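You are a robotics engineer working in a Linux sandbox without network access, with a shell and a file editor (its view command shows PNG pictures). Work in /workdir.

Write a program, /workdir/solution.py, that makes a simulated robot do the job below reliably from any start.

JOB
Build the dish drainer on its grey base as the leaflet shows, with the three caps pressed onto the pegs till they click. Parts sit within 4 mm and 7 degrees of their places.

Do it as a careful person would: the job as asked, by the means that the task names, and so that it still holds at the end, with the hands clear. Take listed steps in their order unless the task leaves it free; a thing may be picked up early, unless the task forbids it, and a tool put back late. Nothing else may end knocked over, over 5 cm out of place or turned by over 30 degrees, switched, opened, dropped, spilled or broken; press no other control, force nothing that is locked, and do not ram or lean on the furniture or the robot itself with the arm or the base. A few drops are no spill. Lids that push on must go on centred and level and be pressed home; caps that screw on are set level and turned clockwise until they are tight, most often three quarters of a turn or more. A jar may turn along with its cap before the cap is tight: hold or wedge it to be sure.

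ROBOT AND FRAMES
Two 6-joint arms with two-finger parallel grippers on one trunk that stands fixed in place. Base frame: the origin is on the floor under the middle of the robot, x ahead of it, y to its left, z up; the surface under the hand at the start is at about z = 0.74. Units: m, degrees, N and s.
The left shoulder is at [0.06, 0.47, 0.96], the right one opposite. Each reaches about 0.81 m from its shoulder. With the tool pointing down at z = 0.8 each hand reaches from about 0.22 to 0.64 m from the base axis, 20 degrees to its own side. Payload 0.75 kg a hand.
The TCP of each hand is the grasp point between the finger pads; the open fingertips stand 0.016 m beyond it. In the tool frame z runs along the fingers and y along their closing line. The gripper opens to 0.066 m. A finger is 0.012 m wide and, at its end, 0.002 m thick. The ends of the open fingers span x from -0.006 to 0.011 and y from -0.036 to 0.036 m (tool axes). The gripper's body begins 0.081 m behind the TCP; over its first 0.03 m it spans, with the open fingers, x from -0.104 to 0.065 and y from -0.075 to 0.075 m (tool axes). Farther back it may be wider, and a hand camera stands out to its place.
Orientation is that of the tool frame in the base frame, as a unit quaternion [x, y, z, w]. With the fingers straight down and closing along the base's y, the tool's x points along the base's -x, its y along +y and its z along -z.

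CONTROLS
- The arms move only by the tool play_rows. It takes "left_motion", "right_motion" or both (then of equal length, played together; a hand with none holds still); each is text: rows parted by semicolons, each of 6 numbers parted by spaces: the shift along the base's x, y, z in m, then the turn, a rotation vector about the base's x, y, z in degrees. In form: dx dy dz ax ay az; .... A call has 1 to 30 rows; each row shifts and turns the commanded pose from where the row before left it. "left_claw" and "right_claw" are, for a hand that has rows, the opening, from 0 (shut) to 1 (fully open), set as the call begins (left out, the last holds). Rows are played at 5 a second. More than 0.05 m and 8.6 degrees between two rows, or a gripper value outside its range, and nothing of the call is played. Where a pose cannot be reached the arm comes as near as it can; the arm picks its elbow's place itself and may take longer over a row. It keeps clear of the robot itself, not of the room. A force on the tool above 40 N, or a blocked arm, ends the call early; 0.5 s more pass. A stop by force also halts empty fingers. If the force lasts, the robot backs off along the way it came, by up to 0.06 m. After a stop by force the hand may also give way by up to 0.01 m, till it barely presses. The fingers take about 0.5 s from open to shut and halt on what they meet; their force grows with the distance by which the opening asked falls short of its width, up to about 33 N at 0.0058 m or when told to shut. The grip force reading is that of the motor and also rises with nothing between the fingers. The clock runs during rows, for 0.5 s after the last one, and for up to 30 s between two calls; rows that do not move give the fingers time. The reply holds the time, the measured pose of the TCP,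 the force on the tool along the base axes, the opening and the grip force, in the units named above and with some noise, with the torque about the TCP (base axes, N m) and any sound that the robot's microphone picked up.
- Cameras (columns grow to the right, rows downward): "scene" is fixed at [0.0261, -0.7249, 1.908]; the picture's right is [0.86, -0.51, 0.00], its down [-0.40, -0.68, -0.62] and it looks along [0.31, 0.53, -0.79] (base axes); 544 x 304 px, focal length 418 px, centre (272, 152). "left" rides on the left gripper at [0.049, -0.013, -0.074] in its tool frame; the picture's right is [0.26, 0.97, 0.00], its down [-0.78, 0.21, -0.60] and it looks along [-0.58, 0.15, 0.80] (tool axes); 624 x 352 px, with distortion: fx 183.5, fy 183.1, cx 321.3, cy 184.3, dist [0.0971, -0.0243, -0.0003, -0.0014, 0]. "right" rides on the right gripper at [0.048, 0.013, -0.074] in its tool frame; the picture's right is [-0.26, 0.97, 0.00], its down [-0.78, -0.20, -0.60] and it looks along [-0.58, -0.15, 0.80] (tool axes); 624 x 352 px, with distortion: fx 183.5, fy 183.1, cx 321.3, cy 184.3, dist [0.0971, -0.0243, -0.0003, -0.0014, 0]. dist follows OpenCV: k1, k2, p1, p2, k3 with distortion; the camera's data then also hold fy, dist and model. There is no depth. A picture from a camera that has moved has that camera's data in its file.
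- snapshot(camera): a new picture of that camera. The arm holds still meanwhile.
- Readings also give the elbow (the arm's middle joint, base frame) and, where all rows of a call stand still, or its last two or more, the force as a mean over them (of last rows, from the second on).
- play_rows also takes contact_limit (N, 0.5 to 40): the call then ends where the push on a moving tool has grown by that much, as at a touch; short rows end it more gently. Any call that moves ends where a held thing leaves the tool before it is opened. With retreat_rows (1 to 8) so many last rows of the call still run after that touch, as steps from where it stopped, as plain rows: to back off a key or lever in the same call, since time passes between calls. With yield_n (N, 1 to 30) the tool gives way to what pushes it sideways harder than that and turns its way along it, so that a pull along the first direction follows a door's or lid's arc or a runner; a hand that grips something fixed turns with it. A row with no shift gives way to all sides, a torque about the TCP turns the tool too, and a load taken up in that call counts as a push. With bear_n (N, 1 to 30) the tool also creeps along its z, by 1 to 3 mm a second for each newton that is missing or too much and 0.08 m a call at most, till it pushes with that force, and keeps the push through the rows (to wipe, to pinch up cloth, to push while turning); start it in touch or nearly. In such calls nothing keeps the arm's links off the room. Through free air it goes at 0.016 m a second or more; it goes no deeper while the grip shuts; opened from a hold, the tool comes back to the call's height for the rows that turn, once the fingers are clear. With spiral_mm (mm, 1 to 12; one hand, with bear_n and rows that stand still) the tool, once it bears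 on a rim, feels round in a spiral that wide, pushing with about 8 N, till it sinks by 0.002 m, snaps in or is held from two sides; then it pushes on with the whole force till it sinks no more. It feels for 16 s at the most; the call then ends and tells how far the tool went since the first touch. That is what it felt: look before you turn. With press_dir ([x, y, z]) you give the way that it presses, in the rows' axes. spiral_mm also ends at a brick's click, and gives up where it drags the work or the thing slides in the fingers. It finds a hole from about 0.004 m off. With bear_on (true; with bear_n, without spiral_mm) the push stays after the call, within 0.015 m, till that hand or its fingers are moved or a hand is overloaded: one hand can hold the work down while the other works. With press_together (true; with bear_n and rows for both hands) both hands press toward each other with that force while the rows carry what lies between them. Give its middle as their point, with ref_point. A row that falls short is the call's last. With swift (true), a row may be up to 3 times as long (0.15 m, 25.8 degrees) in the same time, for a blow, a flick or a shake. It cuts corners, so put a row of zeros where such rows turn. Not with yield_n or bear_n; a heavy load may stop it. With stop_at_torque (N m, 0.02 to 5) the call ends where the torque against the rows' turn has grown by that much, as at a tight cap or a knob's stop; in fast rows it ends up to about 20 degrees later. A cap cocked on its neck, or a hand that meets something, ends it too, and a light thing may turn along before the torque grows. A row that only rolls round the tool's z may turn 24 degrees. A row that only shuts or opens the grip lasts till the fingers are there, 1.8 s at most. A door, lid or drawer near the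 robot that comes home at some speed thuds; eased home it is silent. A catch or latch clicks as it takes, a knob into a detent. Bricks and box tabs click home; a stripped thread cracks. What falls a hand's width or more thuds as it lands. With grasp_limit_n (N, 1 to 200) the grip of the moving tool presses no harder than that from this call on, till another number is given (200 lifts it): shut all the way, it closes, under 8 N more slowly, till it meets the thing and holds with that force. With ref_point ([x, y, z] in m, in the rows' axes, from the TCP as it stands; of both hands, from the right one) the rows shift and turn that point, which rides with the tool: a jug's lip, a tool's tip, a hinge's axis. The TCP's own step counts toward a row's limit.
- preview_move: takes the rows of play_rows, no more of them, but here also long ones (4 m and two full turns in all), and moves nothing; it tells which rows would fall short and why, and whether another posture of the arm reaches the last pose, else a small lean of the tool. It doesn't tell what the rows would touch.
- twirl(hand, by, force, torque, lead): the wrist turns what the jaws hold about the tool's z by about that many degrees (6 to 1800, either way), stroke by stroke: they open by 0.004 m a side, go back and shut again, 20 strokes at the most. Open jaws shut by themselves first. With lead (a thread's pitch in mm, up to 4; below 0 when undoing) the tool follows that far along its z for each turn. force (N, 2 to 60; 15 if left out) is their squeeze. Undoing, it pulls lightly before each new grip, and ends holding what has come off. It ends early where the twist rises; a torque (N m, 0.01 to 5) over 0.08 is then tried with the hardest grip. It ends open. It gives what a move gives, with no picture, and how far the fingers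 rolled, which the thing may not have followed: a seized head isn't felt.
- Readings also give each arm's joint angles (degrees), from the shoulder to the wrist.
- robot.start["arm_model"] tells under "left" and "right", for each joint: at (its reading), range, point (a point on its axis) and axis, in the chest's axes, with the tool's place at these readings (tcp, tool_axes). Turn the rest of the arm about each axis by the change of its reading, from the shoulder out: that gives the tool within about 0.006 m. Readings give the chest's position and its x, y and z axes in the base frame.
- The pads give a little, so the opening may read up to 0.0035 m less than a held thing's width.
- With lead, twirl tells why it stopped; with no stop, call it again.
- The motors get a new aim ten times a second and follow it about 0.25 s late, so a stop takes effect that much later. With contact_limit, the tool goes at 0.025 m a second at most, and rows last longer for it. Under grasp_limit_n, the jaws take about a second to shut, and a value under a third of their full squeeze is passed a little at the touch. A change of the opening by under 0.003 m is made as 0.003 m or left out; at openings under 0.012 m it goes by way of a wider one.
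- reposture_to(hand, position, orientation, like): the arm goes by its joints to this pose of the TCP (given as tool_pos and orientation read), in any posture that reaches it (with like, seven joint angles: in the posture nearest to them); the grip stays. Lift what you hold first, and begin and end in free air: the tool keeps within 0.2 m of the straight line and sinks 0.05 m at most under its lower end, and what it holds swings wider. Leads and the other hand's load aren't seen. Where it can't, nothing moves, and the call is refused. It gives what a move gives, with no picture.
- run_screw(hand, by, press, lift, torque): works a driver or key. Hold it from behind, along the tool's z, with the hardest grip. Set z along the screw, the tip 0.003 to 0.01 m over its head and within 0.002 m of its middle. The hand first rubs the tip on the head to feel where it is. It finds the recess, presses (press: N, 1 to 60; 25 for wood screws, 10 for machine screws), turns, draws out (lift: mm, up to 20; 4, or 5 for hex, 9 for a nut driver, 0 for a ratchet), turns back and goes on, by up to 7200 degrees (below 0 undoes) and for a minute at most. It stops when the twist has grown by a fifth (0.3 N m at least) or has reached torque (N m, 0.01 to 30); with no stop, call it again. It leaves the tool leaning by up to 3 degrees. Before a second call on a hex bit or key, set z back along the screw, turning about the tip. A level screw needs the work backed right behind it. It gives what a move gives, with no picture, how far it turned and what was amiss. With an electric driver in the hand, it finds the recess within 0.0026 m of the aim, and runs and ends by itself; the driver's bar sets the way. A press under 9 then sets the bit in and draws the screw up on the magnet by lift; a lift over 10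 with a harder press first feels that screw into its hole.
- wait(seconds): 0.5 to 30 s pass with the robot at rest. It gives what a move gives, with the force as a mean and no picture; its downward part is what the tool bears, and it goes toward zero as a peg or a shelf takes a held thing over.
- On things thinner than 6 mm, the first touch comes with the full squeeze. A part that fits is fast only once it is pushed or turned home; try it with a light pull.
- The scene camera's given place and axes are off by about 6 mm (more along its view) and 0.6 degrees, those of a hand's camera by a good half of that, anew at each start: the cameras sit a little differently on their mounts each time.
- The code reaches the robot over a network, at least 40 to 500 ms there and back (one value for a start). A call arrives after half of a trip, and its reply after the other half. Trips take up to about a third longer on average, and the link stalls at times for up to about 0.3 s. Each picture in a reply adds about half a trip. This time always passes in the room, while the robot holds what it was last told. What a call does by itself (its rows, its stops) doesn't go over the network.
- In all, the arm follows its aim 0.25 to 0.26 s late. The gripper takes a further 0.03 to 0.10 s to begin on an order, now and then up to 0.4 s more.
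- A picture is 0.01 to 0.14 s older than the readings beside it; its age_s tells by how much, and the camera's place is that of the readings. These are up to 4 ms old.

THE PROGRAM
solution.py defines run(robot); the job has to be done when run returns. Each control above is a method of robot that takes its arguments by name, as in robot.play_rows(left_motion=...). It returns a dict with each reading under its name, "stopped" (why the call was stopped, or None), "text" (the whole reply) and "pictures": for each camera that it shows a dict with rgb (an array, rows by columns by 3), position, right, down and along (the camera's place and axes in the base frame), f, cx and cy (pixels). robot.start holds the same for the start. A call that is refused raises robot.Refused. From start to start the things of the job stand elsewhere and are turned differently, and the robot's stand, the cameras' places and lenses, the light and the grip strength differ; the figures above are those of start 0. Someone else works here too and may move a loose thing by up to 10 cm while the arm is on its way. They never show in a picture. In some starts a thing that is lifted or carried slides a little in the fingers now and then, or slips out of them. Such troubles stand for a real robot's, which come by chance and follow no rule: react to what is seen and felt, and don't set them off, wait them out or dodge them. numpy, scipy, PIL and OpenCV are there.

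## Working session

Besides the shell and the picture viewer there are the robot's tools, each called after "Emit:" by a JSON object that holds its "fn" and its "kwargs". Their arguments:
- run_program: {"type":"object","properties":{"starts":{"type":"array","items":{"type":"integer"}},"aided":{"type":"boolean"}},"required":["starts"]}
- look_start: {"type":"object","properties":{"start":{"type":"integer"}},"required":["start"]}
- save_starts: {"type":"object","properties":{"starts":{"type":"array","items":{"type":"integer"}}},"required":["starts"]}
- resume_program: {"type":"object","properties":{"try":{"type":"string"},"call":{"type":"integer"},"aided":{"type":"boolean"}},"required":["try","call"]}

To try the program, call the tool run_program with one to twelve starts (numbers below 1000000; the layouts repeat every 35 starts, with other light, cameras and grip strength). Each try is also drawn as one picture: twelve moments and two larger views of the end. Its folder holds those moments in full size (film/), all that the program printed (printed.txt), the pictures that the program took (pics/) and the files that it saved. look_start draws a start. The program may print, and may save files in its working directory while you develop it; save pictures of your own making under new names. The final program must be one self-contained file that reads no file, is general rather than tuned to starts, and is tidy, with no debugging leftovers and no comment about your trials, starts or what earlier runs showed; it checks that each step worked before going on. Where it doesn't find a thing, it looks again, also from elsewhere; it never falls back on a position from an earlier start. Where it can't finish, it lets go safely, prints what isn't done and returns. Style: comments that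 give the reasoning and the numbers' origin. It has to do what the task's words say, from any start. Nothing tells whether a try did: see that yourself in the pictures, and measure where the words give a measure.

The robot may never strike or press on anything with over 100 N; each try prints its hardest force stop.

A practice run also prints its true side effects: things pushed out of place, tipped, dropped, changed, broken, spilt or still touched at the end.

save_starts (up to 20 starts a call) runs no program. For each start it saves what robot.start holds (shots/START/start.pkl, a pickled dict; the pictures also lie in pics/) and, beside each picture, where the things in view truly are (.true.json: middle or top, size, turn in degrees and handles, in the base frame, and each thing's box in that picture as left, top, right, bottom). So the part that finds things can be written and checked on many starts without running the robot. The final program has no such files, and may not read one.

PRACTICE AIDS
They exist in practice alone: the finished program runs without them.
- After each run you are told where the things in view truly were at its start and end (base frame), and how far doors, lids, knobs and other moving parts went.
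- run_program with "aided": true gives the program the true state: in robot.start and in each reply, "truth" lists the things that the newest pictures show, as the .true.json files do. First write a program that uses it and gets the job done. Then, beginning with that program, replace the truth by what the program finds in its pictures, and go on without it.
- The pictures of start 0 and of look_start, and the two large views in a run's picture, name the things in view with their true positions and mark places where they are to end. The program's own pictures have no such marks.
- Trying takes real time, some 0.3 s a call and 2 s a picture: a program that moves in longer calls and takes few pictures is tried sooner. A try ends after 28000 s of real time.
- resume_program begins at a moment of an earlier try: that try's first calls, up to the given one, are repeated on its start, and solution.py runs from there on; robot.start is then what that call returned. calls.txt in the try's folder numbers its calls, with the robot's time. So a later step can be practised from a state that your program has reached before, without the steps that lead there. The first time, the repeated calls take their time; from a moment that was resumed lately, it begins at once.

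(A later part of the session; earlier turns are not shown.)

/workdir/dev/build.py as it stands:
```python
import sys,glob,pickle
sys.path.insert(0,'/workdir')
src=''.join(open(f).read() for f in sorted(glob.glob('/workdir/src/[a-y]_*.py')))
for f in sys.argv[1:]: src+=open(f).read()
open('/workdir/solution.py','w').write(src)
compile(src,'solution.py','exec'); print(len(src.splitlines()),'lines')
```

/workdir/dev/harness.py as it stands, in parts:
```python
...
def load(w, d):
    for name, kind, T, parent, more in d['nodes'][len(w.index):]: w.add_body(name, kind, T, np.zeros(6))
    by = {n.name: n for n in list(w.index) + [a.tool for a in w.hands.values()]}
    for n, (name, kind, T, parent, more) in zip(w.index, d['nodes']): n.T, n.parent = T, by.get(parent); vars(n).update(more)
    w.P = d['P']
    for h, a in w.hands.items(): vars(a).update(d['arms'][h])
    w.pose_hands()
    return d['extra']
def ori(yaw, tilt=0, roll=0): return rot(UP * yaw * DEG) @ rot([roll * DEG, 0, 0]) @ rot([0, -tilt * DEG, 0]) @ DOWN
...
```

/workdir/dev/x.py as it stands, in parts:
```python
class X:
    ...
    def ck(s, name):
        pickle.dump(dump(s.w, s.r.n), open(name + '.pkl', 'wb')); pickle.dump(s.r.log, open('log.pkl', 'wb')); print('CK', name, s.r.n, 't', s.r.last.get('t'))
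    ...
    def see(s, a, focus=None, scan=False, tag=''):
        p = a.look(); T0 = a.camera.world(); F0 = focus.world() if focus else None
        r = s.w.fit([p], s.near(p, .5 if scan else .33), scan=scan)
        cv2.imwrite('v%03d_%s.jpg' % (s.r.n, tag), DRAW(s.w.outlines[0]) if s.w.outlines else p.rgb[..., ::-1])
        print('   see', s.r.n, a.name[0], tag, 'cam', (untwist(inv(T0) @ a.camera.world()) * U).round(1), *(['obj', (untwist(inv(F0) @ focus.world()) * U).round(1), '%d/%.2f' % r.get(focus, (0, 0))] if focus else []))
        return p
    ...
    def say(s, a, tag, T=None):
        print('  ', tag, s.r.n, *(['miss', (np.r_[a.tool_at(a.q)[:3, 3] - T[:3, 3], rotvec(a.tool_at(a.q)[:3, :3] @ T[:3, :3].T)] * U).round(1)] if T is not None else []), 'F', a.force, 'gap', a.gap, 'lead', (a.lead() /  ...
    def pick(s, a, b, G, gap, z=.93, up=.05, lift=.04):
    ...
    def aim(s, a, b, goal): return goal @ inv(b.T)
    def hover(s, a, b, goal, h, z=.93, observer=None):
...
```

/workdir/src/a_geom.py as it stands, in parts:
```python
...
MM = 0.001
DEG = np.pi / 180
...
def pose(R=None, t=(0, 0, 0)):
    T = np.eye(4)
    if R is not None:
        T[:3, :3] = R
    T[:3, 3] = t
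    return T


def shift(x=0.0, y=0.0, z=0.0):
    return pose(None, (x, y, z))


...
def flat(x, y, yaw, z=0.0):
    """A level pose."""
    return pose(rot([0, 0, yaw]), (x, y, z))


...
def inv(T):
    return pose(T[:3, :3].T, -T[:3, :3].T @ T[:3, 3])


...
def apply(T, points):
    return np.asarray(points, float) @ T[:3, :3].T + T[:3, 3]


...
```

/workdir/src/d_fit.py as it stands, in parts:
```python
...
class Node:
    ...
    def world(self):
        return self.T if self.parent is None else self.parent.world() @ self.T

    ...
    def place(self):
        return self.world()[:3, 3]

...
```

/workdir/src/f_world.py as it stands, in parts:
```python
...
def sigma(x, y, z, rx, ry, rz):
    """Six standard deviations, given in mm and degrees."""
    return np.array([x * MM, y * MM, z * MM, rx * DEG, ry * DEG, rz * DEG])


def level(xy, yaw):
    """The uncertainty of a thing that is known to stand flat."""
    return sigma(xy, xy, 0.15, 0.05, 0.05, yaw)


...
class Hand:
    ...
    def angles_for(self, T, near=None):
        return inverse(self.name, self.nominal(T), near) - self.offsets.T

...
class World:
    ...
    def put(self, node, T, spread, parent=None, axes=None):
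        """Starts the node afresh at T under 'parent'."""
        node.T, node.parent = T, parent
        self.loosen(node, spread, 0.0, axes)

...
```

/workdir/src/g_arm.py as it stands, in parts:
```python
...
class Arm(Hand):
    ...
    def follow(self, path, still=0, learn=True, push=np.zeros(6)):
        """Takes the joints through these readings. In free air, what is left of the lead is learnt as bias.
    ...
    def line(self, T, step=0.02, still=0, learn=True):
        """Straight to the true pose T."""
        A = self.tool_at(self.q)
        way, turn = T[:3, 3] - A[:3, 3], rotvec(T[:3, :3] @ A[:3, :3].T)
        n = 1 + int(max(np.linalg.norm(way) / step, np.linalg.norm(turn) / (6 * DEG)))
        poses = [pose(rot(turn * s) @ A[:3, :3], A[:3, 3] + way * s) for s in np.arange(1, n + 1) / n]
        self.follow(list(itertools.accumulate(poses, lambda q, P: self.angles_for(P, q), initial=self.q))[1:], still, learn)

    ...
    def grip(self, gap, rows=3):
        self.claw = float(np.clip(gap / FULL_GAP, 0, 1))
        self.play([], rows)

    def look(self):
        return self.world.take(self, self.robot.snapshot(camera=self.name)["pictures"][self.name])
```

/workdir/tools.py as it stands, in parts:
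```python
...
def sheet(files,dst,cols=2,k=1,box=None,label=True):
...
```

View /workdir/start0/pics/000_scene.png

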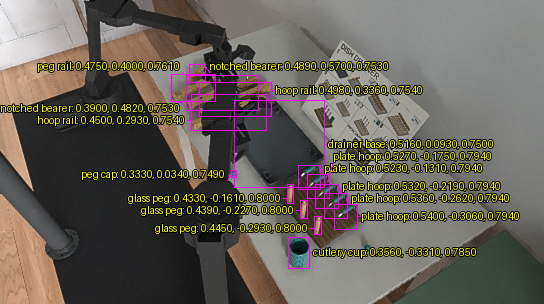

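```bash
cd /workdir; cat > dev/e1.py <<'EOF'
START, CK = 4, ('017_start4', 'peg')
REACH = .596
def foot(b, goal): return (inv(goal) @ b.world())[:3, 3].round(4) * 1000
def main(x, w, L, R, tray):
    peg = x.B['peg'][0]; print(peg.place(), [c.place() for c in x.B['cap']], x.B['cup'][0].place())
    b = x.B['cap'][0]
    w.put(b, flat(.286, -.378, 0, .74), level(2, .1))
    G = pose(ori(0, 22), (-.003, 0, .0195))
    x.pick(R, b, G, .04, z=.95, up=.05, lift=.04)
    x.ck('cap')
    def goal(h=0): 
        p = apply(peg.world(), (0, 0, .108)); return flat(p[0], p[1], 50 * DEG, p[2] + h * MM)
    x.hover(R, b, goal, .02, z=.96)
    x.see(R, peg, tag='peg')
    x.ck('capover')
    for h in (10, 6, 2, -2, -5, -8, -11, -14, -17, -20, -24, -28, -32):
        try:
            R.line(x.aim(R, b, goal(h)), .004, learn=False)
        except Stopped as e: print('stopped', e)
        x.say(R, 'h %d %s' % (h, foot(b, goal())))
        if h in (2, -8, -20): R.look()
        if 'click' in x.r.last['text']: break
    R.look()
    R.line(shift(0, 0, .001) @ R.tool.T, .004, learn=False)
    R.grip(.035); x.say(R, 'open')
    w.put(b, goal(-11.5), sigma(1, 1, 3, 1, 1, 1))
    R.line(shift(0, 0, .03) @ R.tool.T); x.see(R, b, True, 'done'); print(foot(b, goal()))
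    x.ck('capped')
EOF
python3 dev/build.py dev/harness.py dev/x.py dev/e1.py
```

```text
1173 lines
```

Emit:
{"fn": "resume_program", "kwargs": {"try": "017_start4", "call": 441, "aided": true}}

```text
start 4: the program ran to its end; ended at 581 s after 49 calls; force stops 0; side effects: none; picture: runs/024_start4/film.png
truly, at the start (base frame, m): drainer base middle [0.459, 0.038, 0.75], turned -92.0 degrees; notched bearer middle [0.37, 0.42, 0.753], turned -103.0 degrees; notched bearer middle [0.41, 0.515, 0.753], turned -87.0 degrees; hoop rail middle [0.407, 0.253, 0.754], turned 0.0 degrees; hoop rail middle [0.433, 0.302, 0.754], turned 2.0 degrees; peg rail middle [0.426, 0.356, 0.761], turned 1.0 degrees; plate hoop middle [0.528, -0.23, 0.794], turned -86.0 degrees; plate hoop middle [0.531, -0.274, 0.794], turned -86.0 degrees; plate hoop middle [0.535, -0.318, 0.794], turned -86.0 degrees; plate hoop middle [0.538, -0.361, 0.794], turned -86.0 degrees; plate hoop middle [0.541, -0.405, 0.794], turned -86.0 degrees; glass peg middle [0.437, -0.259, 0.8], turned -86.0 degrees; glass peg middle [0.442, -0.325, 0.8], turned -86.0 degrees; glass peg middle [0.447, -0.39, 0.8], turned -86.0 degrees; cutlery cup middle [0.325, -0.261, 0.785], turned -74.0 degrees; peg cap middle [0.286, -0.378, 0.749], turned 116.0 degrees
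truly, at the end (base frame, m): drainer base middle [0.409, 0.044, 0.75], turned -91.0 degrees; notched bearer middle [0.411, 0.163, 0.759], turned -91.0 degrees; notched bearer middle [0.407, -0.076, 0.759], turned -91.0 degrees; hoop rail middle [0.333, 0.045, 0.771], turned -91.0 degrees; hoop rail middle [0.409, 0.043, 0.771], turned -91.0 degrees; peg rail middle [0.485, 0.042, 0.778], turned -91.0 degrees; plate hoop middle [0.531, -0.274, 0.794], turned -86.0 degrees; plate hoop middle [0.535, -0.318, 0.794], turned -86.0 degrees; plate hoop middle [0.538, -0.361, 0.794], turned -86.0 degrees; plate hoop middle [0.541, -0.405, 0.794], turned -86.0 degrees; glass peg middle [0.486, 0.02, 0.823], turned -34.0 degrees; glass peg middle [0.442, -0.325, 0.8], turned -86.0 degrees; glass peg middle [0.447, -0.39, 0.8], turned -86.0 degrees; cutlery cup middle [0.325, -0.261, 0.785], turned -74.0 degrees; peg cap middle [0.489, 0.022, 0.877], turned 166.0 degrees; peg cap middle [0.247, -0.108, 0.749], turned 126.0 degrees
 r at cam [-0.4  0.2 -0.1  0.1 -0.  -0. ] obj [-0.1  0.  -0.   0.  -0.   0. ] 16/1.00
   at 453 miss [-0.5 -0.1  0.1  0.1 -0.   0.2] F [ 4.3  1.1 -3.9] gap 0.0396 lead [-0.18 -1.01  0.2  -0.3  -0.03 -0.35] 
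   shut 454 miss [-0.7 -0.8  0.1  0.1  0.1 -0.3] F [2.9 0.6 0.3] gap 0.014 lead [-0.07 -0.98  0.16 -0.57  0.01 -0.41] 
   see 456 r held cam [ 0.1 -0.1 -0.   0.   0.  -0. ] obj [ 0.4  0.1  0.1  0.  -0.4  0. ] 6/0.77
CK cap 456 t None
PLACE cap15 reach 0.582
   see 463 r hover cam [ 0.   0.1 -0.   0.  -0.   0. ] obj [ 0.2  0.   0.1  0.  -0.1 -0. ] 5/0.94
   hover 467 miss [ 0.2 -0.3  1.5  0.  -0.1  0.1] F [14.2 15.8  0.8] gap 0.014 lead [ 0.16 -2.65  0.2   0.17 -0.03 -0.63] 
   see 468 r hover2 cam [ 0.  0.  0.  0. -0.  0.] obj [ 0.2 -0.  -0.1 -0.  -0.1 -0. ] 5/0.88
   rel [-0.2 -0.7 21.7 -0.1 -0.1  0.1]
   see 469 r peg cam [-0. -0.  0.  0. -0. -0.] obj [-0. -0. -0. -0.  0.  0.] 15/0.91
CK capover 469 t None
   h 10 [-1.   1.2  7.6] 470 F [-0.7  0.3  2.4] gap 0.0158 lead [ 0.1  -0.96  0.28 -0.05 -0.26 -0.07] 
   h 6 [-0.9 -0.1  6. ] 471 F [13.9 15.7 -0.8] gap 0.0169 lead [ 0.14 -2.53 -0.14 -0.    0.07  0.03] 
   h 2 [-1.7  0.2  1.6] 472 F [-3.  -3.   3.6] gap 0.0169 lead [ 0.1  -0.56 -0.04  0.01 -0.19 -0.02] 
   h -2 [ 2.1 -0.6  1.4] 474 F [-11.2 -12.3   0.8] gap 0.0169 lead [ 0.09 -1.    0.25  0.23 -0.45 -0.1 ] 
   h -5 [1.5 0.4 1.5] 475 F [13.1 13.6  1.2] gap 0.0169 lead [ 0.02 -2.41  0.69  0.49 -0.22 -0.39] 
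   h -8 [ 2.5 -1.3  0.8] 476 F [-4.4 -4.1  7.1] gap 0.0169 lead [-0.56 -0.12  0.46  0.05  0.19 -0.19] 
   h -11 [ 3.8 -0.7  0.9] 478 F [-7.6 -8.9  7.7] gap 0.0169 lead [ 0.17 -0.02  0.74  0.06  0.12 -0.53] 
   h -14 [ 5.3 -0.3  0.4] 479 F [-4.9 -6.8  8.8] gap 0.0169 lead [ 0.07  0.    1.1   0.16  0.18 -0.35] 
   h -17 [ 7.1 -1.   0.2] 480 F [-0.3  0.6 11.3] gap 0.0169 lead [-0.56  0.07  1.36  0.02  0.41 -0.44] 
   h -20 [ 4.6  0.5 -9.6] 481 F [3.7 4.1 9.3] gap 0.0169 lead [ 0.05 -0.18  0.75  0.14  0.39 -0.26] 
   h -24 [  5.2  -1.7 -10. ] 483 F [ 3.7  5.6 10.1] gap 0.0169 lead [-0.58  0.02  1.    0.34  0.2  -0.25] 
   h -28 [  6.4  -0.8 -10.3] 484 F [ 5.3  4.4 11.2] gap 0.0169 lead [ 0.22  0.25  1.16  0.03  0.26 -0.32] 
   h -32 [  7.8  -1.5 -10.5] 485 F [-5.9 -7.6 12. ] gap 0.0169 lead [ 0.2   0.35  1.58  0.2   0.05 -0.32] 
   open 488 F [-7.  -6.7 -1.6] gap 0.0349 lead [ 0.1  -0.91 -0.25 -0.38 -0.67 -0.21] 
   see 490 r done cam [ 0.3  0.  -0.1 -0.  -0.   0. ] obj [ 0.1 -0.3  0.6  0.   0.  -0. ] 15/0.19
[  0.1  -0.3 -10.8]
CK capped 490 t None
```

```bash
cd /workdir; ls runs/024_start4 runs/024_start4/pics | tail -40; head -12 runs/024_start4/printed.txt; python3 -c "
from tools import *
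import glob
f=sorted(glob.glob('runs/024_start4/pics/4*_right.png')); print(f)
sheet(f[-9:],'tmp/s.png',3,2,(230,110,470,300))
"
```

```text
capped.pkl
film
film.png
log.pkl
pics
printed.txt
solution.py
v445_pre.jpg
v450_at.jpg
v456_held.jpg
v463_hover.jpg
v468_hover2.jpg
v469_peg.jpg
v490_done.jpg

runs/024_start4/pics:
495_right.json
495_right.png
500_right.json
500_right.png
505_right.json
505_right.png
511_right.json
511_right.png
518_right.json
518_right.png
524_right.json
524_right.png
525_right.json
525_right.png
529_right.json
529_right.png
533_right.json
533_right.png
538_right.json
538_right.png
542_right.json
542_right.png
546_right.json
546_right.png
[0.48 0.02 0.77] [array([ 0.29, -0.38,  0.74])] [ 0.33 -0.26  0.74]
PICK right cap15 reach 0.175
   see 445 r pre cam [ 0.1  0.1 -0.1 -0.   0.  -0. ] obj [ 0.3  0.1 -0.   0.  -0.  -0. ] 14/0.97
   see 450 r at cam [-0.4  0.2 -0.1  0.1 -0.  -0. ] obj [-0.1  0.  -0.   0.  -0.   0. ] 16/1.00
   at 453 miss [-0.5 -0.1  0.1  0.1 -0.   0.2] F [ 4.3  1.1 -3.9] gap 0.0396 lead [-0.18 -1.01  0.2  -0.3  -0.03 -0.35] 
   shut 454 miss [-0.7 -0.8  0.1  0.1  0.1 -0.3] F [2.9 0.6 0.3] gap 0.014 lead [-0.07 -0.98  0.16 -0.57  0.01 -0.41] 
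   see 456 r held cam [ 0.1 -0.1 -0.   0.   0.  -0. ] obj [ 0.4  0.1  0.1  0.  -0.4  0. ] 6/0.77
CK cap 456 t None
PLACE cap15 reach 0.582
   see 463 r hover cam [ 0.   0.1 -0.   0.  -0.   0. ] obj [ 0.2  0.   0.1  0.  -0.1 -0. ] 5/0.94
   hover 467 miss [ 0.2 -0.3  1.5  0.  -0.1  0.1] F [14.2 15.8  0.8] gap 0.014 lead [ 0.16 -2.65  0.2   0.17 -0.03 -0.63] 
   see 468 r hover2 cam [ 0.  0.  0.  0. -0.  0.] obj [ 0.2 -0.  -0.1 -0.  -0.1 -0. ] 5/0.88
['runs/024_start4/pics/495_right.png']
```

View /workdir/tmp/s.png

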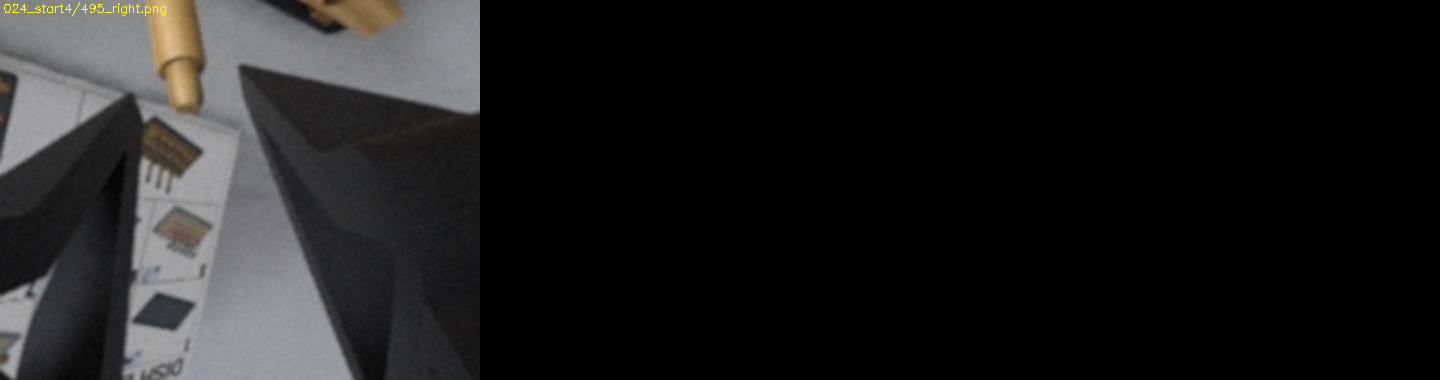

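```bash
cd /workdir; python3 -c "
from tools import *
import glob
f=sorted(glob.glob('runs/024_start4/pics/5*_right.png')); print(f)
sheet(f[1:3]+f[-7:],'tmp/s.png',3,3,(220,90,390,230))
"
```

```text
['runs/024_start4/pics/500_right.png', 'runs/024_start4/pics/505_right.png', 'runs/024_start4/pics/511_right.png', 'runs/024_start4/pics/518_right.png', 'runs/024_start4/pics/524_right.png', 'runs/024_start4/pics/525_right.png', 'runs/024_start4/pics/529_right.png', 'runs/024_start4/pics/533_right.png', 'runs/024_start4/pics/538_right.png', 'runs/024_start4/pics/542_right.png', 'runs/024_start4/pics/546_right.png']
```

View /workdir/tmp/s.png

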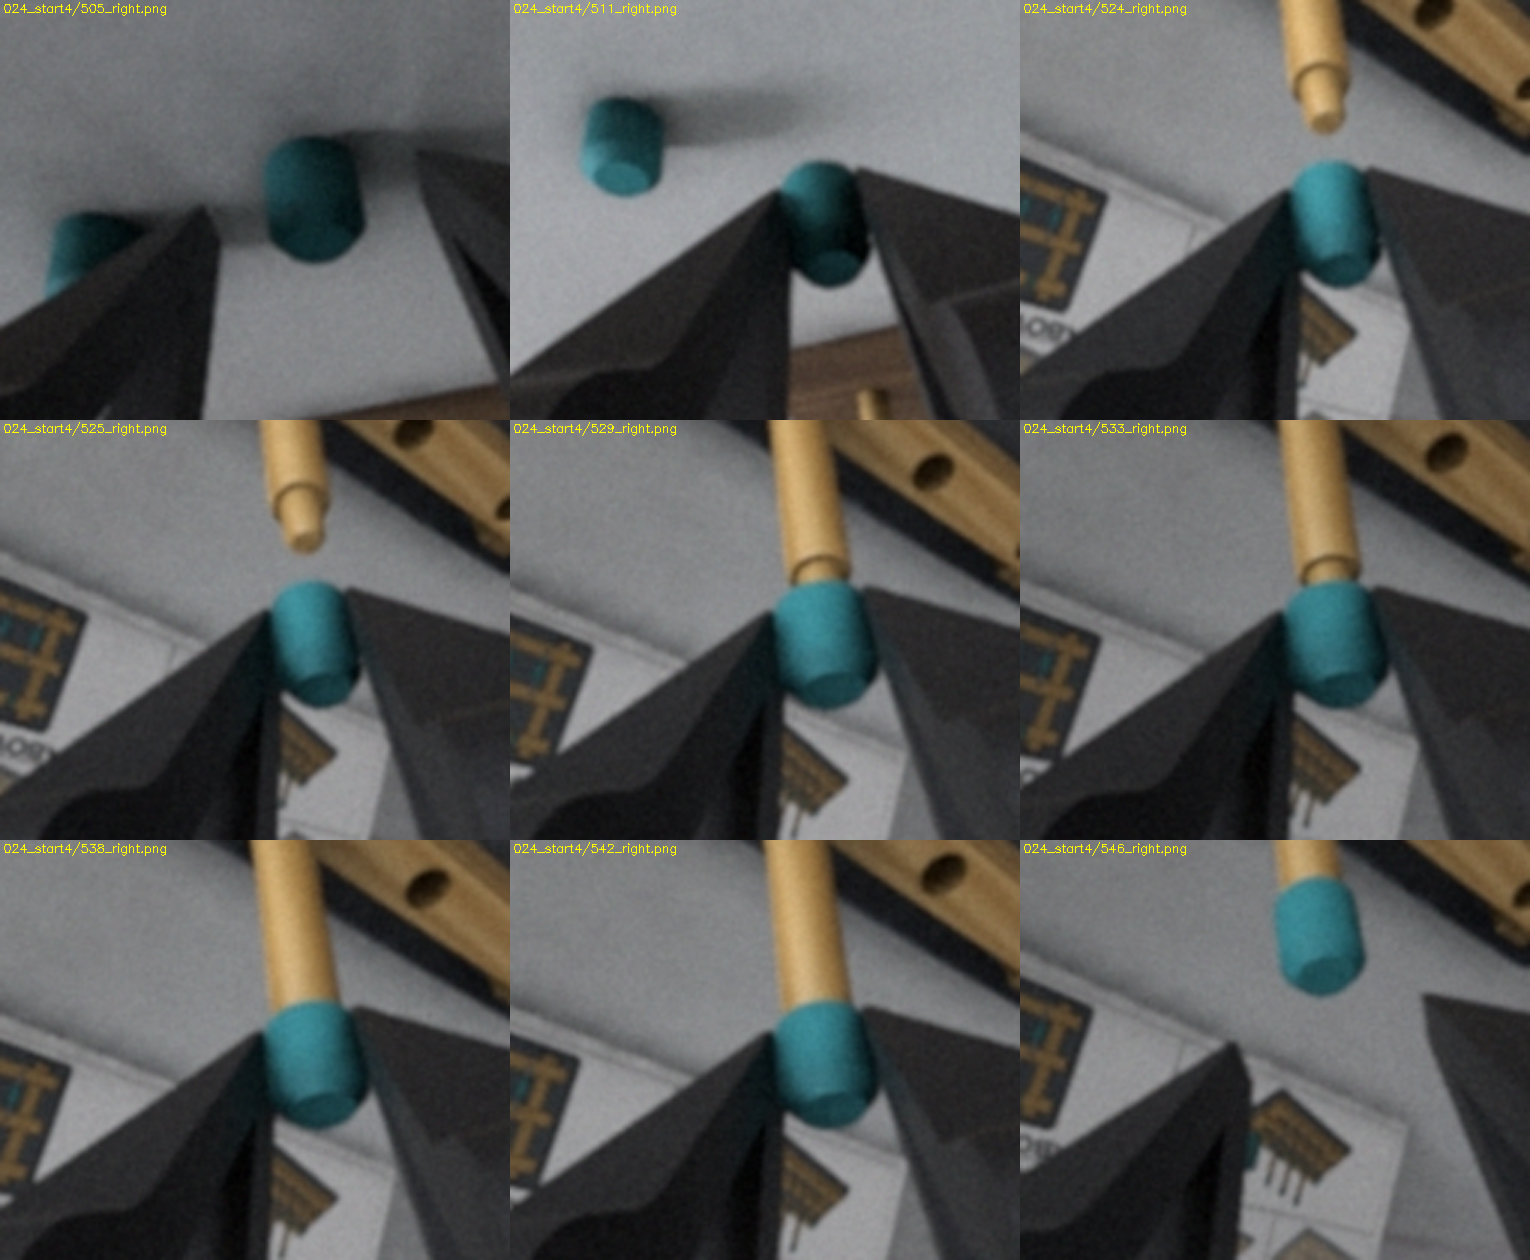

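```bash
cd /workdir; python3 -c "
import pickle
L=pickle.load(open('runs/024_start4/log.pkl','rb'))
for n,name,kw,r in L:
    ex=[l for l in r['text'].split('\n') if not l.startswith(('left_', 'right_', 'chest', 't:'))]
    if ex and name!='snapshot': print(n,name,ex)
print([ (n,r.keys()) for n,name,kw,r in L if n==481])
print([r['text'] for n,name,kw,r in L if n==481][0])
print([t for n,name,kw,r in L if n==490 for t in r['truth'] if 'peg' in t['name']])
"; grep -n "48[0-6]" runs/024_start4/calls.txt | head
```

```text
442 play_rows ["right joints allow a turn about the tool's z of: [170.0, -170.0]"]
443 play_rows ["right joints allow a turn about the tool's z of: [130.0, -210.0]"]
444 play_rows ["right joints allow a turn about the tool's z of: [90.0, -170.0]"]
446 play_rows ["right joints allow a turn about the tool's z of: [20.0, -120.0]"]
447 play_rows ["right joints allow a turn about the tool's z of: [20.0, -120.0]"]
448 play_rows ["right joints allow a turn about the tool's z of: [20.0, -120.0]"]
449 play_rows ["right joints allow a turn about the tool's z of: [20.0, -120.0]"]
451 play_rows ["right joints allow a turn about the tool's z of: [10.0, -120.0]"]
452 play_rows ["right joints allow a turn about the tool's z of: [10.0, -120.0]"]
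453 play_rows ["right joints allow a turn about the tool's z of: [20.0, -70.0]"]
454 play_rows ["right joints allow a turn about the tool's z of: [20.0, -70.0]"]
455 play_rows ["right joints allow a turn about the tool's z of: [80.0, -170.0]"]
457 play_rows ["right joints allow a turn about the tool's z of: [130.0, -210.0]"]
458 play_rows ["right joints allow a turn about the tool's z of: [170.0, -170.0]"]
459 play_rows ["right joints allow a turn about the tool's z of: [170.0, -170.0]"]
460 play_rows ["right joints allow a turn about the tool's z of: [170.0, -170.0]"]
461 play_rows ["right joints allow a turn about the tool's z of: [170.0, -170.0]"]
462 play_rows ["right joints allow a turn about the tool's z of: [170.0, -170.0]"]
464 play_rows ["right joints allow a turn about the tool's z of: [170.0, -170.0]"]
465 play_rows ["right joints allow a turn about the tool's z of: [170.0, -170.0]"]
466 play_rows ["right joints allow a turn about the tool's z of: [170.0, -170.0]"]
467 play_rows ["right joints allow a turn about the tool's z of: [170.0, -170.0]"]
470 play_rows ["right joints allow a turn about the tool's z of: [170.0, -170.0]"]
471 play_rows ["right joints allow a turn about the tool's z of: [170.0, -170.0]"]
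472 play_rows ["right joints allow a turn about the tool's z of: [170.0, -170.0]"]
474 play_rows ["right joints allow a turn about the tool's z of: [170.0, -170.0]"]
475 play_rows ["right joints allow a turn about the tool's z of: [170.0, -170.0]"]
476 play_rows ["right joints allow a turn about the tool's z of: [170.0, -170.0]"]
478 play_rows ["right joints allow a turn about the tool's z of: [170.0, -170.0]"]
479 play_rows ["right joints allow a turn about the tool's z of: [170.0, -170.0]"]
480 play_rows ["right joints allow a turn about the tool's z of: [170.0, -170.0]"]
481 play_rows ["right joints allow a turn about the tool's z of: [170.0, -170.0]"]
483 play_rows ["right joints allow a turn about the tool's z of: [170.0, -170.0]"]
484 play_rows ["right joints allow a turn about the tool's z of: [170.0, -170.0]"]
485 play_rows ["right joints allow a turn about the tool's z of: [170.0, -170.0]"]
487 play_rows ["right joints allow a turn about the tool's z of: [170.0, -170.0]"]
488 play_rows ["right joints allow a turn about the tool's z of: [170.0, -170.0]"]
489 play_rows ["right joints allow a turn about the tool's z of: [170.0, -170.0]"]
[(481, dict_keys(['stopped', 'text', 't', 'left_tool_pos', 'left_orientation', 'left_contact_force', 'left_torque', 'left_finger_gap', 'left_grasp_force', 'left_joint angles', 'left_elbow', 'right_tool_pos', 'right_orientation', 'right_contact_force', 'right_torque', 'right_finger_gap', 'right_grasp_force', 'right_joint angles', 'right_elbow', "right joints allow a turn about the tool's z of", 'chest position', 'chest axes', 'truth']))]
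t: 571.0
left_tool_pos: [0.2768, 0.396, 1.028]
left_orientation: [0.144, 0.989, -0.039, -0.008]
left_contact_force: [-0.3, 0.3, 0.2]
left_torque: [0.01, 0.0, 0.02]
left_finger_gap: 0.0346
left_grasp_force: 0.0
left_joint angles: [14.8, -24.2, 0.0, 120.1, 4.6, 84.5, -2.3]
left_elbow: [-0.0059, 0.4879, 1.2579]
right_tool_pos: [0.4854, 0.0164, 0.8859]
right_orientation: [-0.405, 0.893, 0.094, 0.175]
right_contact_force: [3.7, 4.1, 9.3]
right_torque: [-0.04, 0.04, 0.09]
right_finger_gap: 0.0169
right_grasp_force: 28.2
right_joint angles: [48.3, 50.9, 0.0, 45.3, 1.9, 61.0, -1.1]
right_elbow: [0.2402, -0.268, 1.1032]
right joints allow a turn about the tool's z of: [170.0, -170.0]
chest position: [0.0, 0.0, 0.9602]
chest axes: [[1.0, 0.0, 0.0001], [0.0, 1.0, 0.0], [-0.0001, 0.0, 1.0]]
[{'name': 'peg rail', 'centre': [0.485, 0.042, 0.778], 'size': [0.3, 0.022, 0.043], 'yaw': -91.0, 'tilt': 0, 'foot_top_z': [0.757, 0.8]}, {'name': 'glass peg', 'centre': [0.486, 0.02, 0.823], 'size': [0.014, 0.014, 0.11], 'yaw': -34.0, 'tilt': 3, 'foot_top_z': [0.768, 0.879]}, {'name': 'glass peg', 'centre': [0.442, -0.325, 0.8], 'size': [0.014, 0.014, 0.11], 'yaw': -86.0, 'tilt': 0, 'foot_top_z': [0.745, 0.855]}, {'name': 'glass peg', 'centre': [0.447, -0.39, 0.8], 'size': [0.014, 0.014, 0.11], 'yaw': -86.0, 'tilt': 0, 'foot_top_z': [0.745, 0.855]}, {'name': 'peg cap', 'centre': [0.489, 0.022, 0.877], 'size': [0.018, 0.018, 0.018], 'yaw': 166.0, 'tilt': 3, 'foot_top_z': [0.867, 0.887]}, {'name': 'peg cap', 'centre': [0.247, -0.108, 0.749], 'size': [0.018, 0.018, 0.018], 'yaw': 126.0, 'tilt': 0, 'foot_top_z': [0.74, 0.758]}]
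399:399 480.3 s play_rows
400:400 480.4 s snapshot
401:401 482.0 s play_rows
402:402 482.9 s play_rows
403:403 483.8 s play_rows
404:404 485.2 s play_rows
405:405 486.5 s play_rows
480:480 569.1 s play_rows
481:481 571.0 s play_rows
482:482 571.1 s snapshot
```

```bash
cd /workdir; cat > dev/e1.py <<'EOF'
START, CK = 4, ('024_start4', 'capover')
REACH = .596
def foot(b, goal): return (inv(goal) @ b.world())[:3, 3].round(4) * 1000
def main(x, w, L, R, tray):
    peg = x.B['peg'][0]; b = x.B['cap'][0]
    def goal(h=0): 
        p = apply(peg.world(), (0, 0, .110)); return flat(p[0], p[1], 50 * DEG, p[2] + h * MM)
    for h in (12, 8, 4, 0, -3):
        R.line(x.aim(R, b, goal(h)), .004, learn=False)
        x.say(R, 'h %d %s' % (h, foot(b, goal())))
    R.look(); off = np.zeros(3)
    for f in (2, 4, 6, 8, 10, 13, 16, 19, 22, 25, 28, 31, 34):
        now = foot(b, goal()); off[:2] -= .4 * (goal()[:3, :3] @ now)[:2] * MM
        T = shift(*off) @ x.aim(R, b, goal(now[2] - 1.5))
        try: R.follow([R.angles_for(T, R.q)], 1, False, np.array([0, 0, -f, 0, 0, 0]))
        except Stopped as e: print('stopped', e)
        x.say(R, 'f %d %s' % (f, foot(b, goal())))
        if f in (10, 22): R.look()
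        if 'click' in x.r.last['text']: break
    R.look()
    R.line(shift(0, 0, .001) @ R.tool.T, .004, learn=False)
    R.grip(.035); x.say(R, 'open')
    w.put(b, goal(-11.5), sigma(1, 1, 3, 1, 1, 1))
    R.line(shift(0, 0, .03) @ R.tool.T); x.see(R, b, True, 'done'); print(foot(b, goal()))
    x.ck('capped')
EOF
python3 dev/build.py dev/harness.py dev/x.py dev/e1.py
```

```text
1170 lines
```

Emit:
{"fn": "resume_program", "kwargs": {"try": "024_start4", "call": 469, "aided": true}}

```text
start 4: the program ran to its end; ended at 581 s after 26 calls; force stops 0; side effects: none; picture: runs/025_start4/film.png
truly, at the start (base frame, m): drainer base middle [0.459, 0.038, 0.75], turned -92.0 degrees; notched bearer middle [0.37, 0.42, 0.753], turned -103.0 degrees; notched bearer middle [0.41, 0.515, 0.753], turned -87.0 degrees; hoop rail middle [0.407, 0.253, 0.754], turned 0.0 degrees; hoop rail middle [0.433, 0.302, 0.754], turned 2.0 degrees; peg rail middle [0.426, 0.356, 0.761], turned 1.0 degrees; plate hoop middle [0.528, -0.23, 0.794], turned -86.0 degrees; plate hoop middle [0.531, -0.274, 0.794], turned -86.0 degrees; plate hoop middle [0.535, -0.318, 0.794], turned -86.0 degrees; plate hoop middle [0.538, -0.361, 0.794], turned -86.0 degrees; plate hoop middle [0.541, -0.405, 0.794], turned -86.0 degrees; glass peg middle [0.437, -0.259, 0.8], turned -86.0 degrees; glass peg middle [0.442, -0.325, 0.8], turned -86.0 degrees; glass peg middle [0.447, -0.39, 0.8], turned -86.0 degrees; cutlery cup middle [0.325, -0.261, 0.785], turned -74.0 degrees; peg cap middle [0.286, -0.378, 0.749], turned 116.0 degrees
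truly, at the end (base frame, m): drainer base middle [0.409, 0.044, 0.75], turned -91.0 degrees; notched bearer middle [0.411, 0.163, 0.759], turned -91.0 degrees; notched bearer middle [0.407, -0.076, 0.759], turned -91.0 degrees; hoop rail middle [0.333, 0.045, 0.771], turned -91.0 degrees; hoop rail middle [0.409, 0.043, 0.771], turned -91.0 degrees; peg rail middle [0.485, 0.042, 0.778], turned -91.0 degrees; plate hoop middle [0.531, -0.274, 0.794], turned -86.0 degrees; plate hoop middle [0.535, -0.318, 0.794], turned -86.0 degrees; plate hoop middle [0.538, -0.361, 0.794], turned -86.0 degrees; plate hoop middle [0.541, -0.405, 0.794], turned -86.0 degrees; glass peg middle [0.485, 0.018, 0.823], turned -34.0 degrees; glass peg middle [0.442, -0.325, 0.8], turned -86.0 degrees; glass peg middle [0.447, -0.39, 0.8], turned -86.0 degrees; cutlery cup middle [0.325, -0.261, 0.785], turned -74.0 degrees; peg cap middle [0.485, 0.018, 0.875], turned 167.0 degrees; peg cap middle [0.247, -0.108, 0.749], turned 126.0 degrees
   h 12 [-0.7  0.5  9.2] 470 F [1.  0.8 3.2] gap 0.0151 lead [ 0.15 -0.9   0.07  0.02  0.   -0.07] 
   h 8 [-1.6 -0.8  4.5] 471 F [2.7 2.6 3.1] gap 0.0169 lead [ 0.13 -0.82 -0.17  0.14 -0.01 -0.04] 
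   h 4 [-0.7 -0.6  1.6] 472 F [-11.  -13.3  -2. ] gap 0.0169 lead [ 0.12 -1.11 -0.42  0.48 -0.48 -0.17] 
   h 0 [ 0.  -0.2 -0.1] 473 F [13.7 15.1 -0.4] gap 0.0169 lead [ 0.16 -2.77  0.27  0.26 -0.02 -0.19] 
   h -3 [-2.2  0.2 -6.2] 474 F [-2.1 -3.6  1.7] gap 0.0169 lead [ 0.09 -0.83 -0.05  0.26 -0.25 -0.25] 
   f 2 [-1.1  0.6 -9.9] 476 F [-10.  -11.4  -0.4] gap 0.0169 lead [ 0.08 -0.67 -0.8   0.19 -0.39 -0.45] 
   f 4 [  2.   -0.4 -10.9] 477 F [-11.  -10.3   3.2] gap 0.0169 lead [-0.68 -0.51 -0.26  0.22 -0.05 -0.35] 
   f 6 [ -0.8   1.4 -11.2] 478 F [ 9.1 11.4  1.7] gap 0.0169 lead [-0.   -1.85  0.16  0.28  0.14 -0.41] 
   f 8 [  2.2  -2.  -11.9] 479 F [-10.4 -10.2   6.2] gap 0.0169 lead [-0.53 -0.12 -0.09  0.01  0.31 -0.26] 
   f 10 [ -1.9  -0.2 -11.5] 480 F [ 9.8 11.9  4.3] gap 0.0169 lead [ 0.18 -1.17 -0.15 -0.05  0.48 -0.38] 
   f 13 [  0.3  -0.6 -11.8] 482 F [-8.9 -9.4  7.1] gap 0.0169 lead [ 0.13  0.66 -0.34  0.26  0.38 -0.46] 
   f 16 [  1.9   0.1 -11.9] 483 F [-6.7 -7.8 10.7] gap 0.0169 lead [ 0.1   0.54  0.63  0.4   0.2  -0.42] 
   f 19 [ -2.3   1.8 -11.9] 484 F [8.3 9.7 8.1] gap 0.0169 lead [ 0.12 -0.43  0.48 -0.02  0.58 -0.22] 
   f 22 [  1.2  -0.4 -13.2] 485 F [-6.4 -6.5 14.6] gap 0.0169 lead [-0.66  1.2   0.51 -0.14  0.58 -0.36] ['heard: snap']
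   f 25 [  2.2  -0.4 -13.1] 487 F [-8.3 -8.9 17.3] gap 0.0169 lead [ 0.21  1.17  1.41 -0.16  0.36 -0.31] 
   f 28 [ -1.3  -0.  -13.1] 488 F [ 8.4  8.7 13. ] gap 0.0169 lead [ 0.09  0.02  1.63  0.17  0.58 -0.36] 
   f 31 [  1.3  -1.2 -13.5] 489 F [-7.7 -6.7 20.1] gap 0.0169 lead [-0.45  1.68  1.84 -0.23  0.29 -0.39] 
   f 34 [ -1.   -1.1 -13.3] 490 F [ 6.8  6.2 17.2] gap 0.0169 lead [ 0.32  0.44  2.24 -0.17  0.59 -0.31] 
   open 493 F [-4.5 -3.6 -3.6] gap 0.0349 lead [ 0.06 -2.61  0.16  0.02 -0.35 -0.26] 
   see 495 r done cam [ 0.2  0.1 -0.1  0.   0.   0. ] obj [ 0.1  0.1 -0.4  0.1 -0.   0. ] 15/1.00
[  0.1   0.1 -11.9]
CK capped 495 t None
```

```bash
cd /workdir; cat > dev/e1.py <<'EOF'
START, CK = 4, ('025_start4', 'capped')
REACH = .596
def foot(b, goal): return (inv(goal) @ b.world())[:3, 3].round(4) * 1000
def main(x, w, L, R, tray):
    b = x.B['cup'][0]; rail = x.B['peg rail'][0]
    G = pose(ori(15, 12), (0, 0, .078))
    w.put(b, flat(.325, -.261, 0, .74), level(2, .1))
    x.pick(R, b, G, .066, z=.97, up=.05, lift=.04)
    x.ck('cup')
    def goal(h=0): 
        p = apply(rail.world(), (.108, 0, .028)); return flat(p[0], p[1], 25 * DEG, p[2] + h * MM)
    x.hover(R, b, goal, .03, z=.97)
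    x.ck('cupover')
    for h in (22, 18, 14, 11, 8, 4, 0, -3):
        R.line(x.aim(R, b, goal(h)), .004, learn=False)
        x.say(R, 'h %d %s' % (h, foot(b, goal())))
    R.look()
    R.grip(.066); x.say(R, 'open')
    w.put(b, goal(0), sigma(1, 1, 3, 1, 1, 1))
    R.line(shift(0, 0, .05) @ R.tool.T); x.see(R, b, True, 'done'); print(foot(b, goal()))
    x.ck('cupped')
EOF
python3 dev/build.py dev/harness.py dev/x.py dev/e1.py
```

```text
1166 lines
```

Emit:
{"fn": "resume_program", "kwargs": {"try": "025_start4", "call": 495, "aided": true}}

```text
start 4: the program ran to its end; ended at 621 s after 38 calls; force stops 0; side effects: none; picture: runs/026_start4/film.png
truly, at the start (base frame, m): drainer base middle [0.459, 0.038, 0.75], turned -92.0 degrees; notched bearer middle [0.37, 0.42, 0.753], turned -103.0 degrees; notched bearer middle [0.41, 0.515, 0.753], turned -87.0 degrees; hoop rail middle [0.407, 0.253, 0.754], turned 0.0 degrees; hoop rail middle [0.433, 0.302, 0.754], turned 2.0 degrees; peg rail middle [0.426, 0.356, 0.761], turned 1.0 degrees; plate hoop middle [0.528, -0.23, 0.794], turned -86.0 degrees; plate hoop middle [0.531, -0.274, 0.794], turned -86.0 degrees; plate hoop middle [0.535, -0.318, 0.794], turned -86.0 degrees; plate hoop middle [0.538, -0.361, 0.794], turned -86.0 degrees; plate hoop middle [0.541, -0.405, 0.794], turned -86.0 degrees; glass peg middle [0.437, -0.259, 0.8], turned -86.0 degrees; glass peg middle [0.442, -0.325, 0.8], turned -86.0 degrees; glass peg middle [0.447, -0.39, 0.8], turned -86.0 degrees; cutlery cup middle [0.325, -0.261, 0.785], turned -74.0 degrees; peg cap middle [0.286, -0.378, 0.749], turned 116.0 degrees
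truly, at the end (base frame, m): drainer base middle [0.409, 0.044, 0.75], turned -91.0 degrees; notched bearer middle [0.411, 0.163, 0.759], turned -91.0 degrees; notched bearer middle [0.407, -0.077, 0.759], turned -91.0 degrees; hoop rail middle [0.333, 0.045, 0.771], turned -91.0 degrees; hoop rail middle [0.409, 0.043, 0.771], turned -91.0 degrees; peg rail middle [0.485, 0.042, 0.778], turned -91.0 degrees; plate hoop middle [0.528, -0.23, 0.794], turned -86.0 degrees; plate hoop middle [0.531, -0.274, 0.794], turned -86.0 degrees; plate hoop middle [0.535, -0.318, 0.794], turned -86.0 degrees; plate hoop middle [0.538, -0.361, 0.794], turned -86.0 degrees; plate hoop middle [0.541, -0.405, 0.794], turned -86.0 degrees; glass peg middle [0.484, 0.018, 0.823], turned -34.0 degrees; glass peg middle [0.442, -0.325, 0.8], turned -86.0 degrees; glass peg middle [0.447, -0.39, 0.8], turned -86.0 degrees; cutlery cup middle [0.483, -0.067, 0.829], turned -49.0 degrees; peg cap middle [0.247, -0.108, 0.749], turned 126.0 degrees
PICK right cup14 reach 0.305
   see 499 r pre cam [-0.  -0.  -0.3 -0.   0.1 -0. ] obj [ 0.3  0.5  0.  -0.  -0.   0. ] 13/0.64
   see 504 r at cam [-0.2  0.   0.1 -0.  -0.   0. ] obj [-0. -0.  0. -0.  0. -0.] 17/0.47
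   at 506 miss [-0.2 -0.5  0.1 -0.2  0.   0. ] F [0.7 2.3 4.2] gap 0.0659 lead [-0.73 -0.3   0.11  0.09 -0.23 -0.46] 
   shut 507 miss [-0.5 -1.5 -0.1 -0.2  0.2 -0.2] F [0.1 2.  5.9] gap 0.0536 lead [-0.59 -0.26  0.02 -0.06 -0.29 -0.41] 
   see 509 r held cam [ 0.  -0.2 -0.1  0.   0.  -0. ] obj [-0.6 -0.   0.1 -0.   0.3  0. ] 13/0.54
CK cup 509 t None
PLACE cup14 reach 0.550
   see 516 r hover cam [ 0.2  0.2 -0.1  0.   0.1 -0. ] obj [-0.   0.2  0.2 -0.   0.   0.1] 12/0.73
   hover 520 miss [ 0.1 -0.4 -0.8 -0.1 -0.  -0.2] F [3.  1.8 2.8] gap 0.0536 lead [ 0.19 -1.03  0.05  0.07 -0.16 -0.29] 
   see 521 r hover2 cam [ 0.   0.   0.1  0.   0.  -0. ] obj [ 0.  0. -0.  0. -0.  0.] 12/0.70
   rel [-0.3 -0.7 29.4 -0.1 -0.  -0.1]
CK cupover 521 t None
   h 22 [ 0.5  0.3 23.1] 522 F [1.6 1.  2.5] gap 0.0536 lead [ 0.14 -0.97  0.31  0.24 -0.24 -0.53] 
   h 18 [-0.8 -0.  16.8] 523 F [2.9 2.4 1.4] gap 0.0536 lead [-0.63 -0.87 -0.3   0.12  0.16 -0.45] 
   h 14 [-0.3  0.2 14.2] 524 F [-10.7 -10.1  -0.3] gap 0.0536 lead [-0.61 -1.13 -0.45  0.11 -0.5  -0.36] 
   h 11 [ 0.4  0.4 11.4] 525 F [4.5 3.8 2.7] gap 0.0536 lead [-0.64 -0.92  0.08  0.13 -0.01 -0.45] 
   h 8 [0.1 0.4 9.4] 526 F [0.4 2.2 2.4] gap 0.0536 lead [-0.57 -0.88  0.21 -0.08 -0.23 -0.42] 
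   h 4 [0.3 0.6 4.9] 527 F [-2.  -0.2  1.7] gap 0.0536 lead [-0.58 -0.88  0.11 -0.22 -0.06 -0.44] 
   h 0 [0.2 0.2 0.8] 528 F [1.1 2.  2.3] gap 0.0536 lead [ 0.16 -0.75 -0.17  0.06  0.14 -0.39] 
   h -3 [1.1 0.3 0.5] 529 F [-12.4  -9.7   2.4] gap 0.0536 lead [-0.62 -0.78 -0.51 -0.03 -0.39 -0.32] 
   open 531 F [-6.4 -7.2 -0.9] gap 0.0659 lead [-0.63 -0.8  -0.41 -0.   -0.89 -0.26] 
   see 533 r done cam [ 0.3 -0.   0.1 -0.  -0.  -0. ] obj [ 0.3  0.2  0.9 -0.3 -0.4 -0. ] 13/0.89
[0.3 0.2 0.9]
CK cupped 533 t None
```

```bash
cd /workdir; python3 -c "
from tools import *
import glob
f=sorted(glob.glob('runs/026_start4/v*.jpg')); print(f)
sheet([f[0],f[2],f[3],f[5]],'tmp/s.png',2,1,(250,0,1100,704))
"
```

```text
['runs/026_start4/v499_pre.jpg', 'runs/026_start4/v504_at.jpg', 'runs/026_start4/v509_held.jpg', 'runs/026_start4/v516_hover.jpg', 'runs/026_start4/v521_hover2.jpg', 'runs/026_start4/v533_done.jpg']
```

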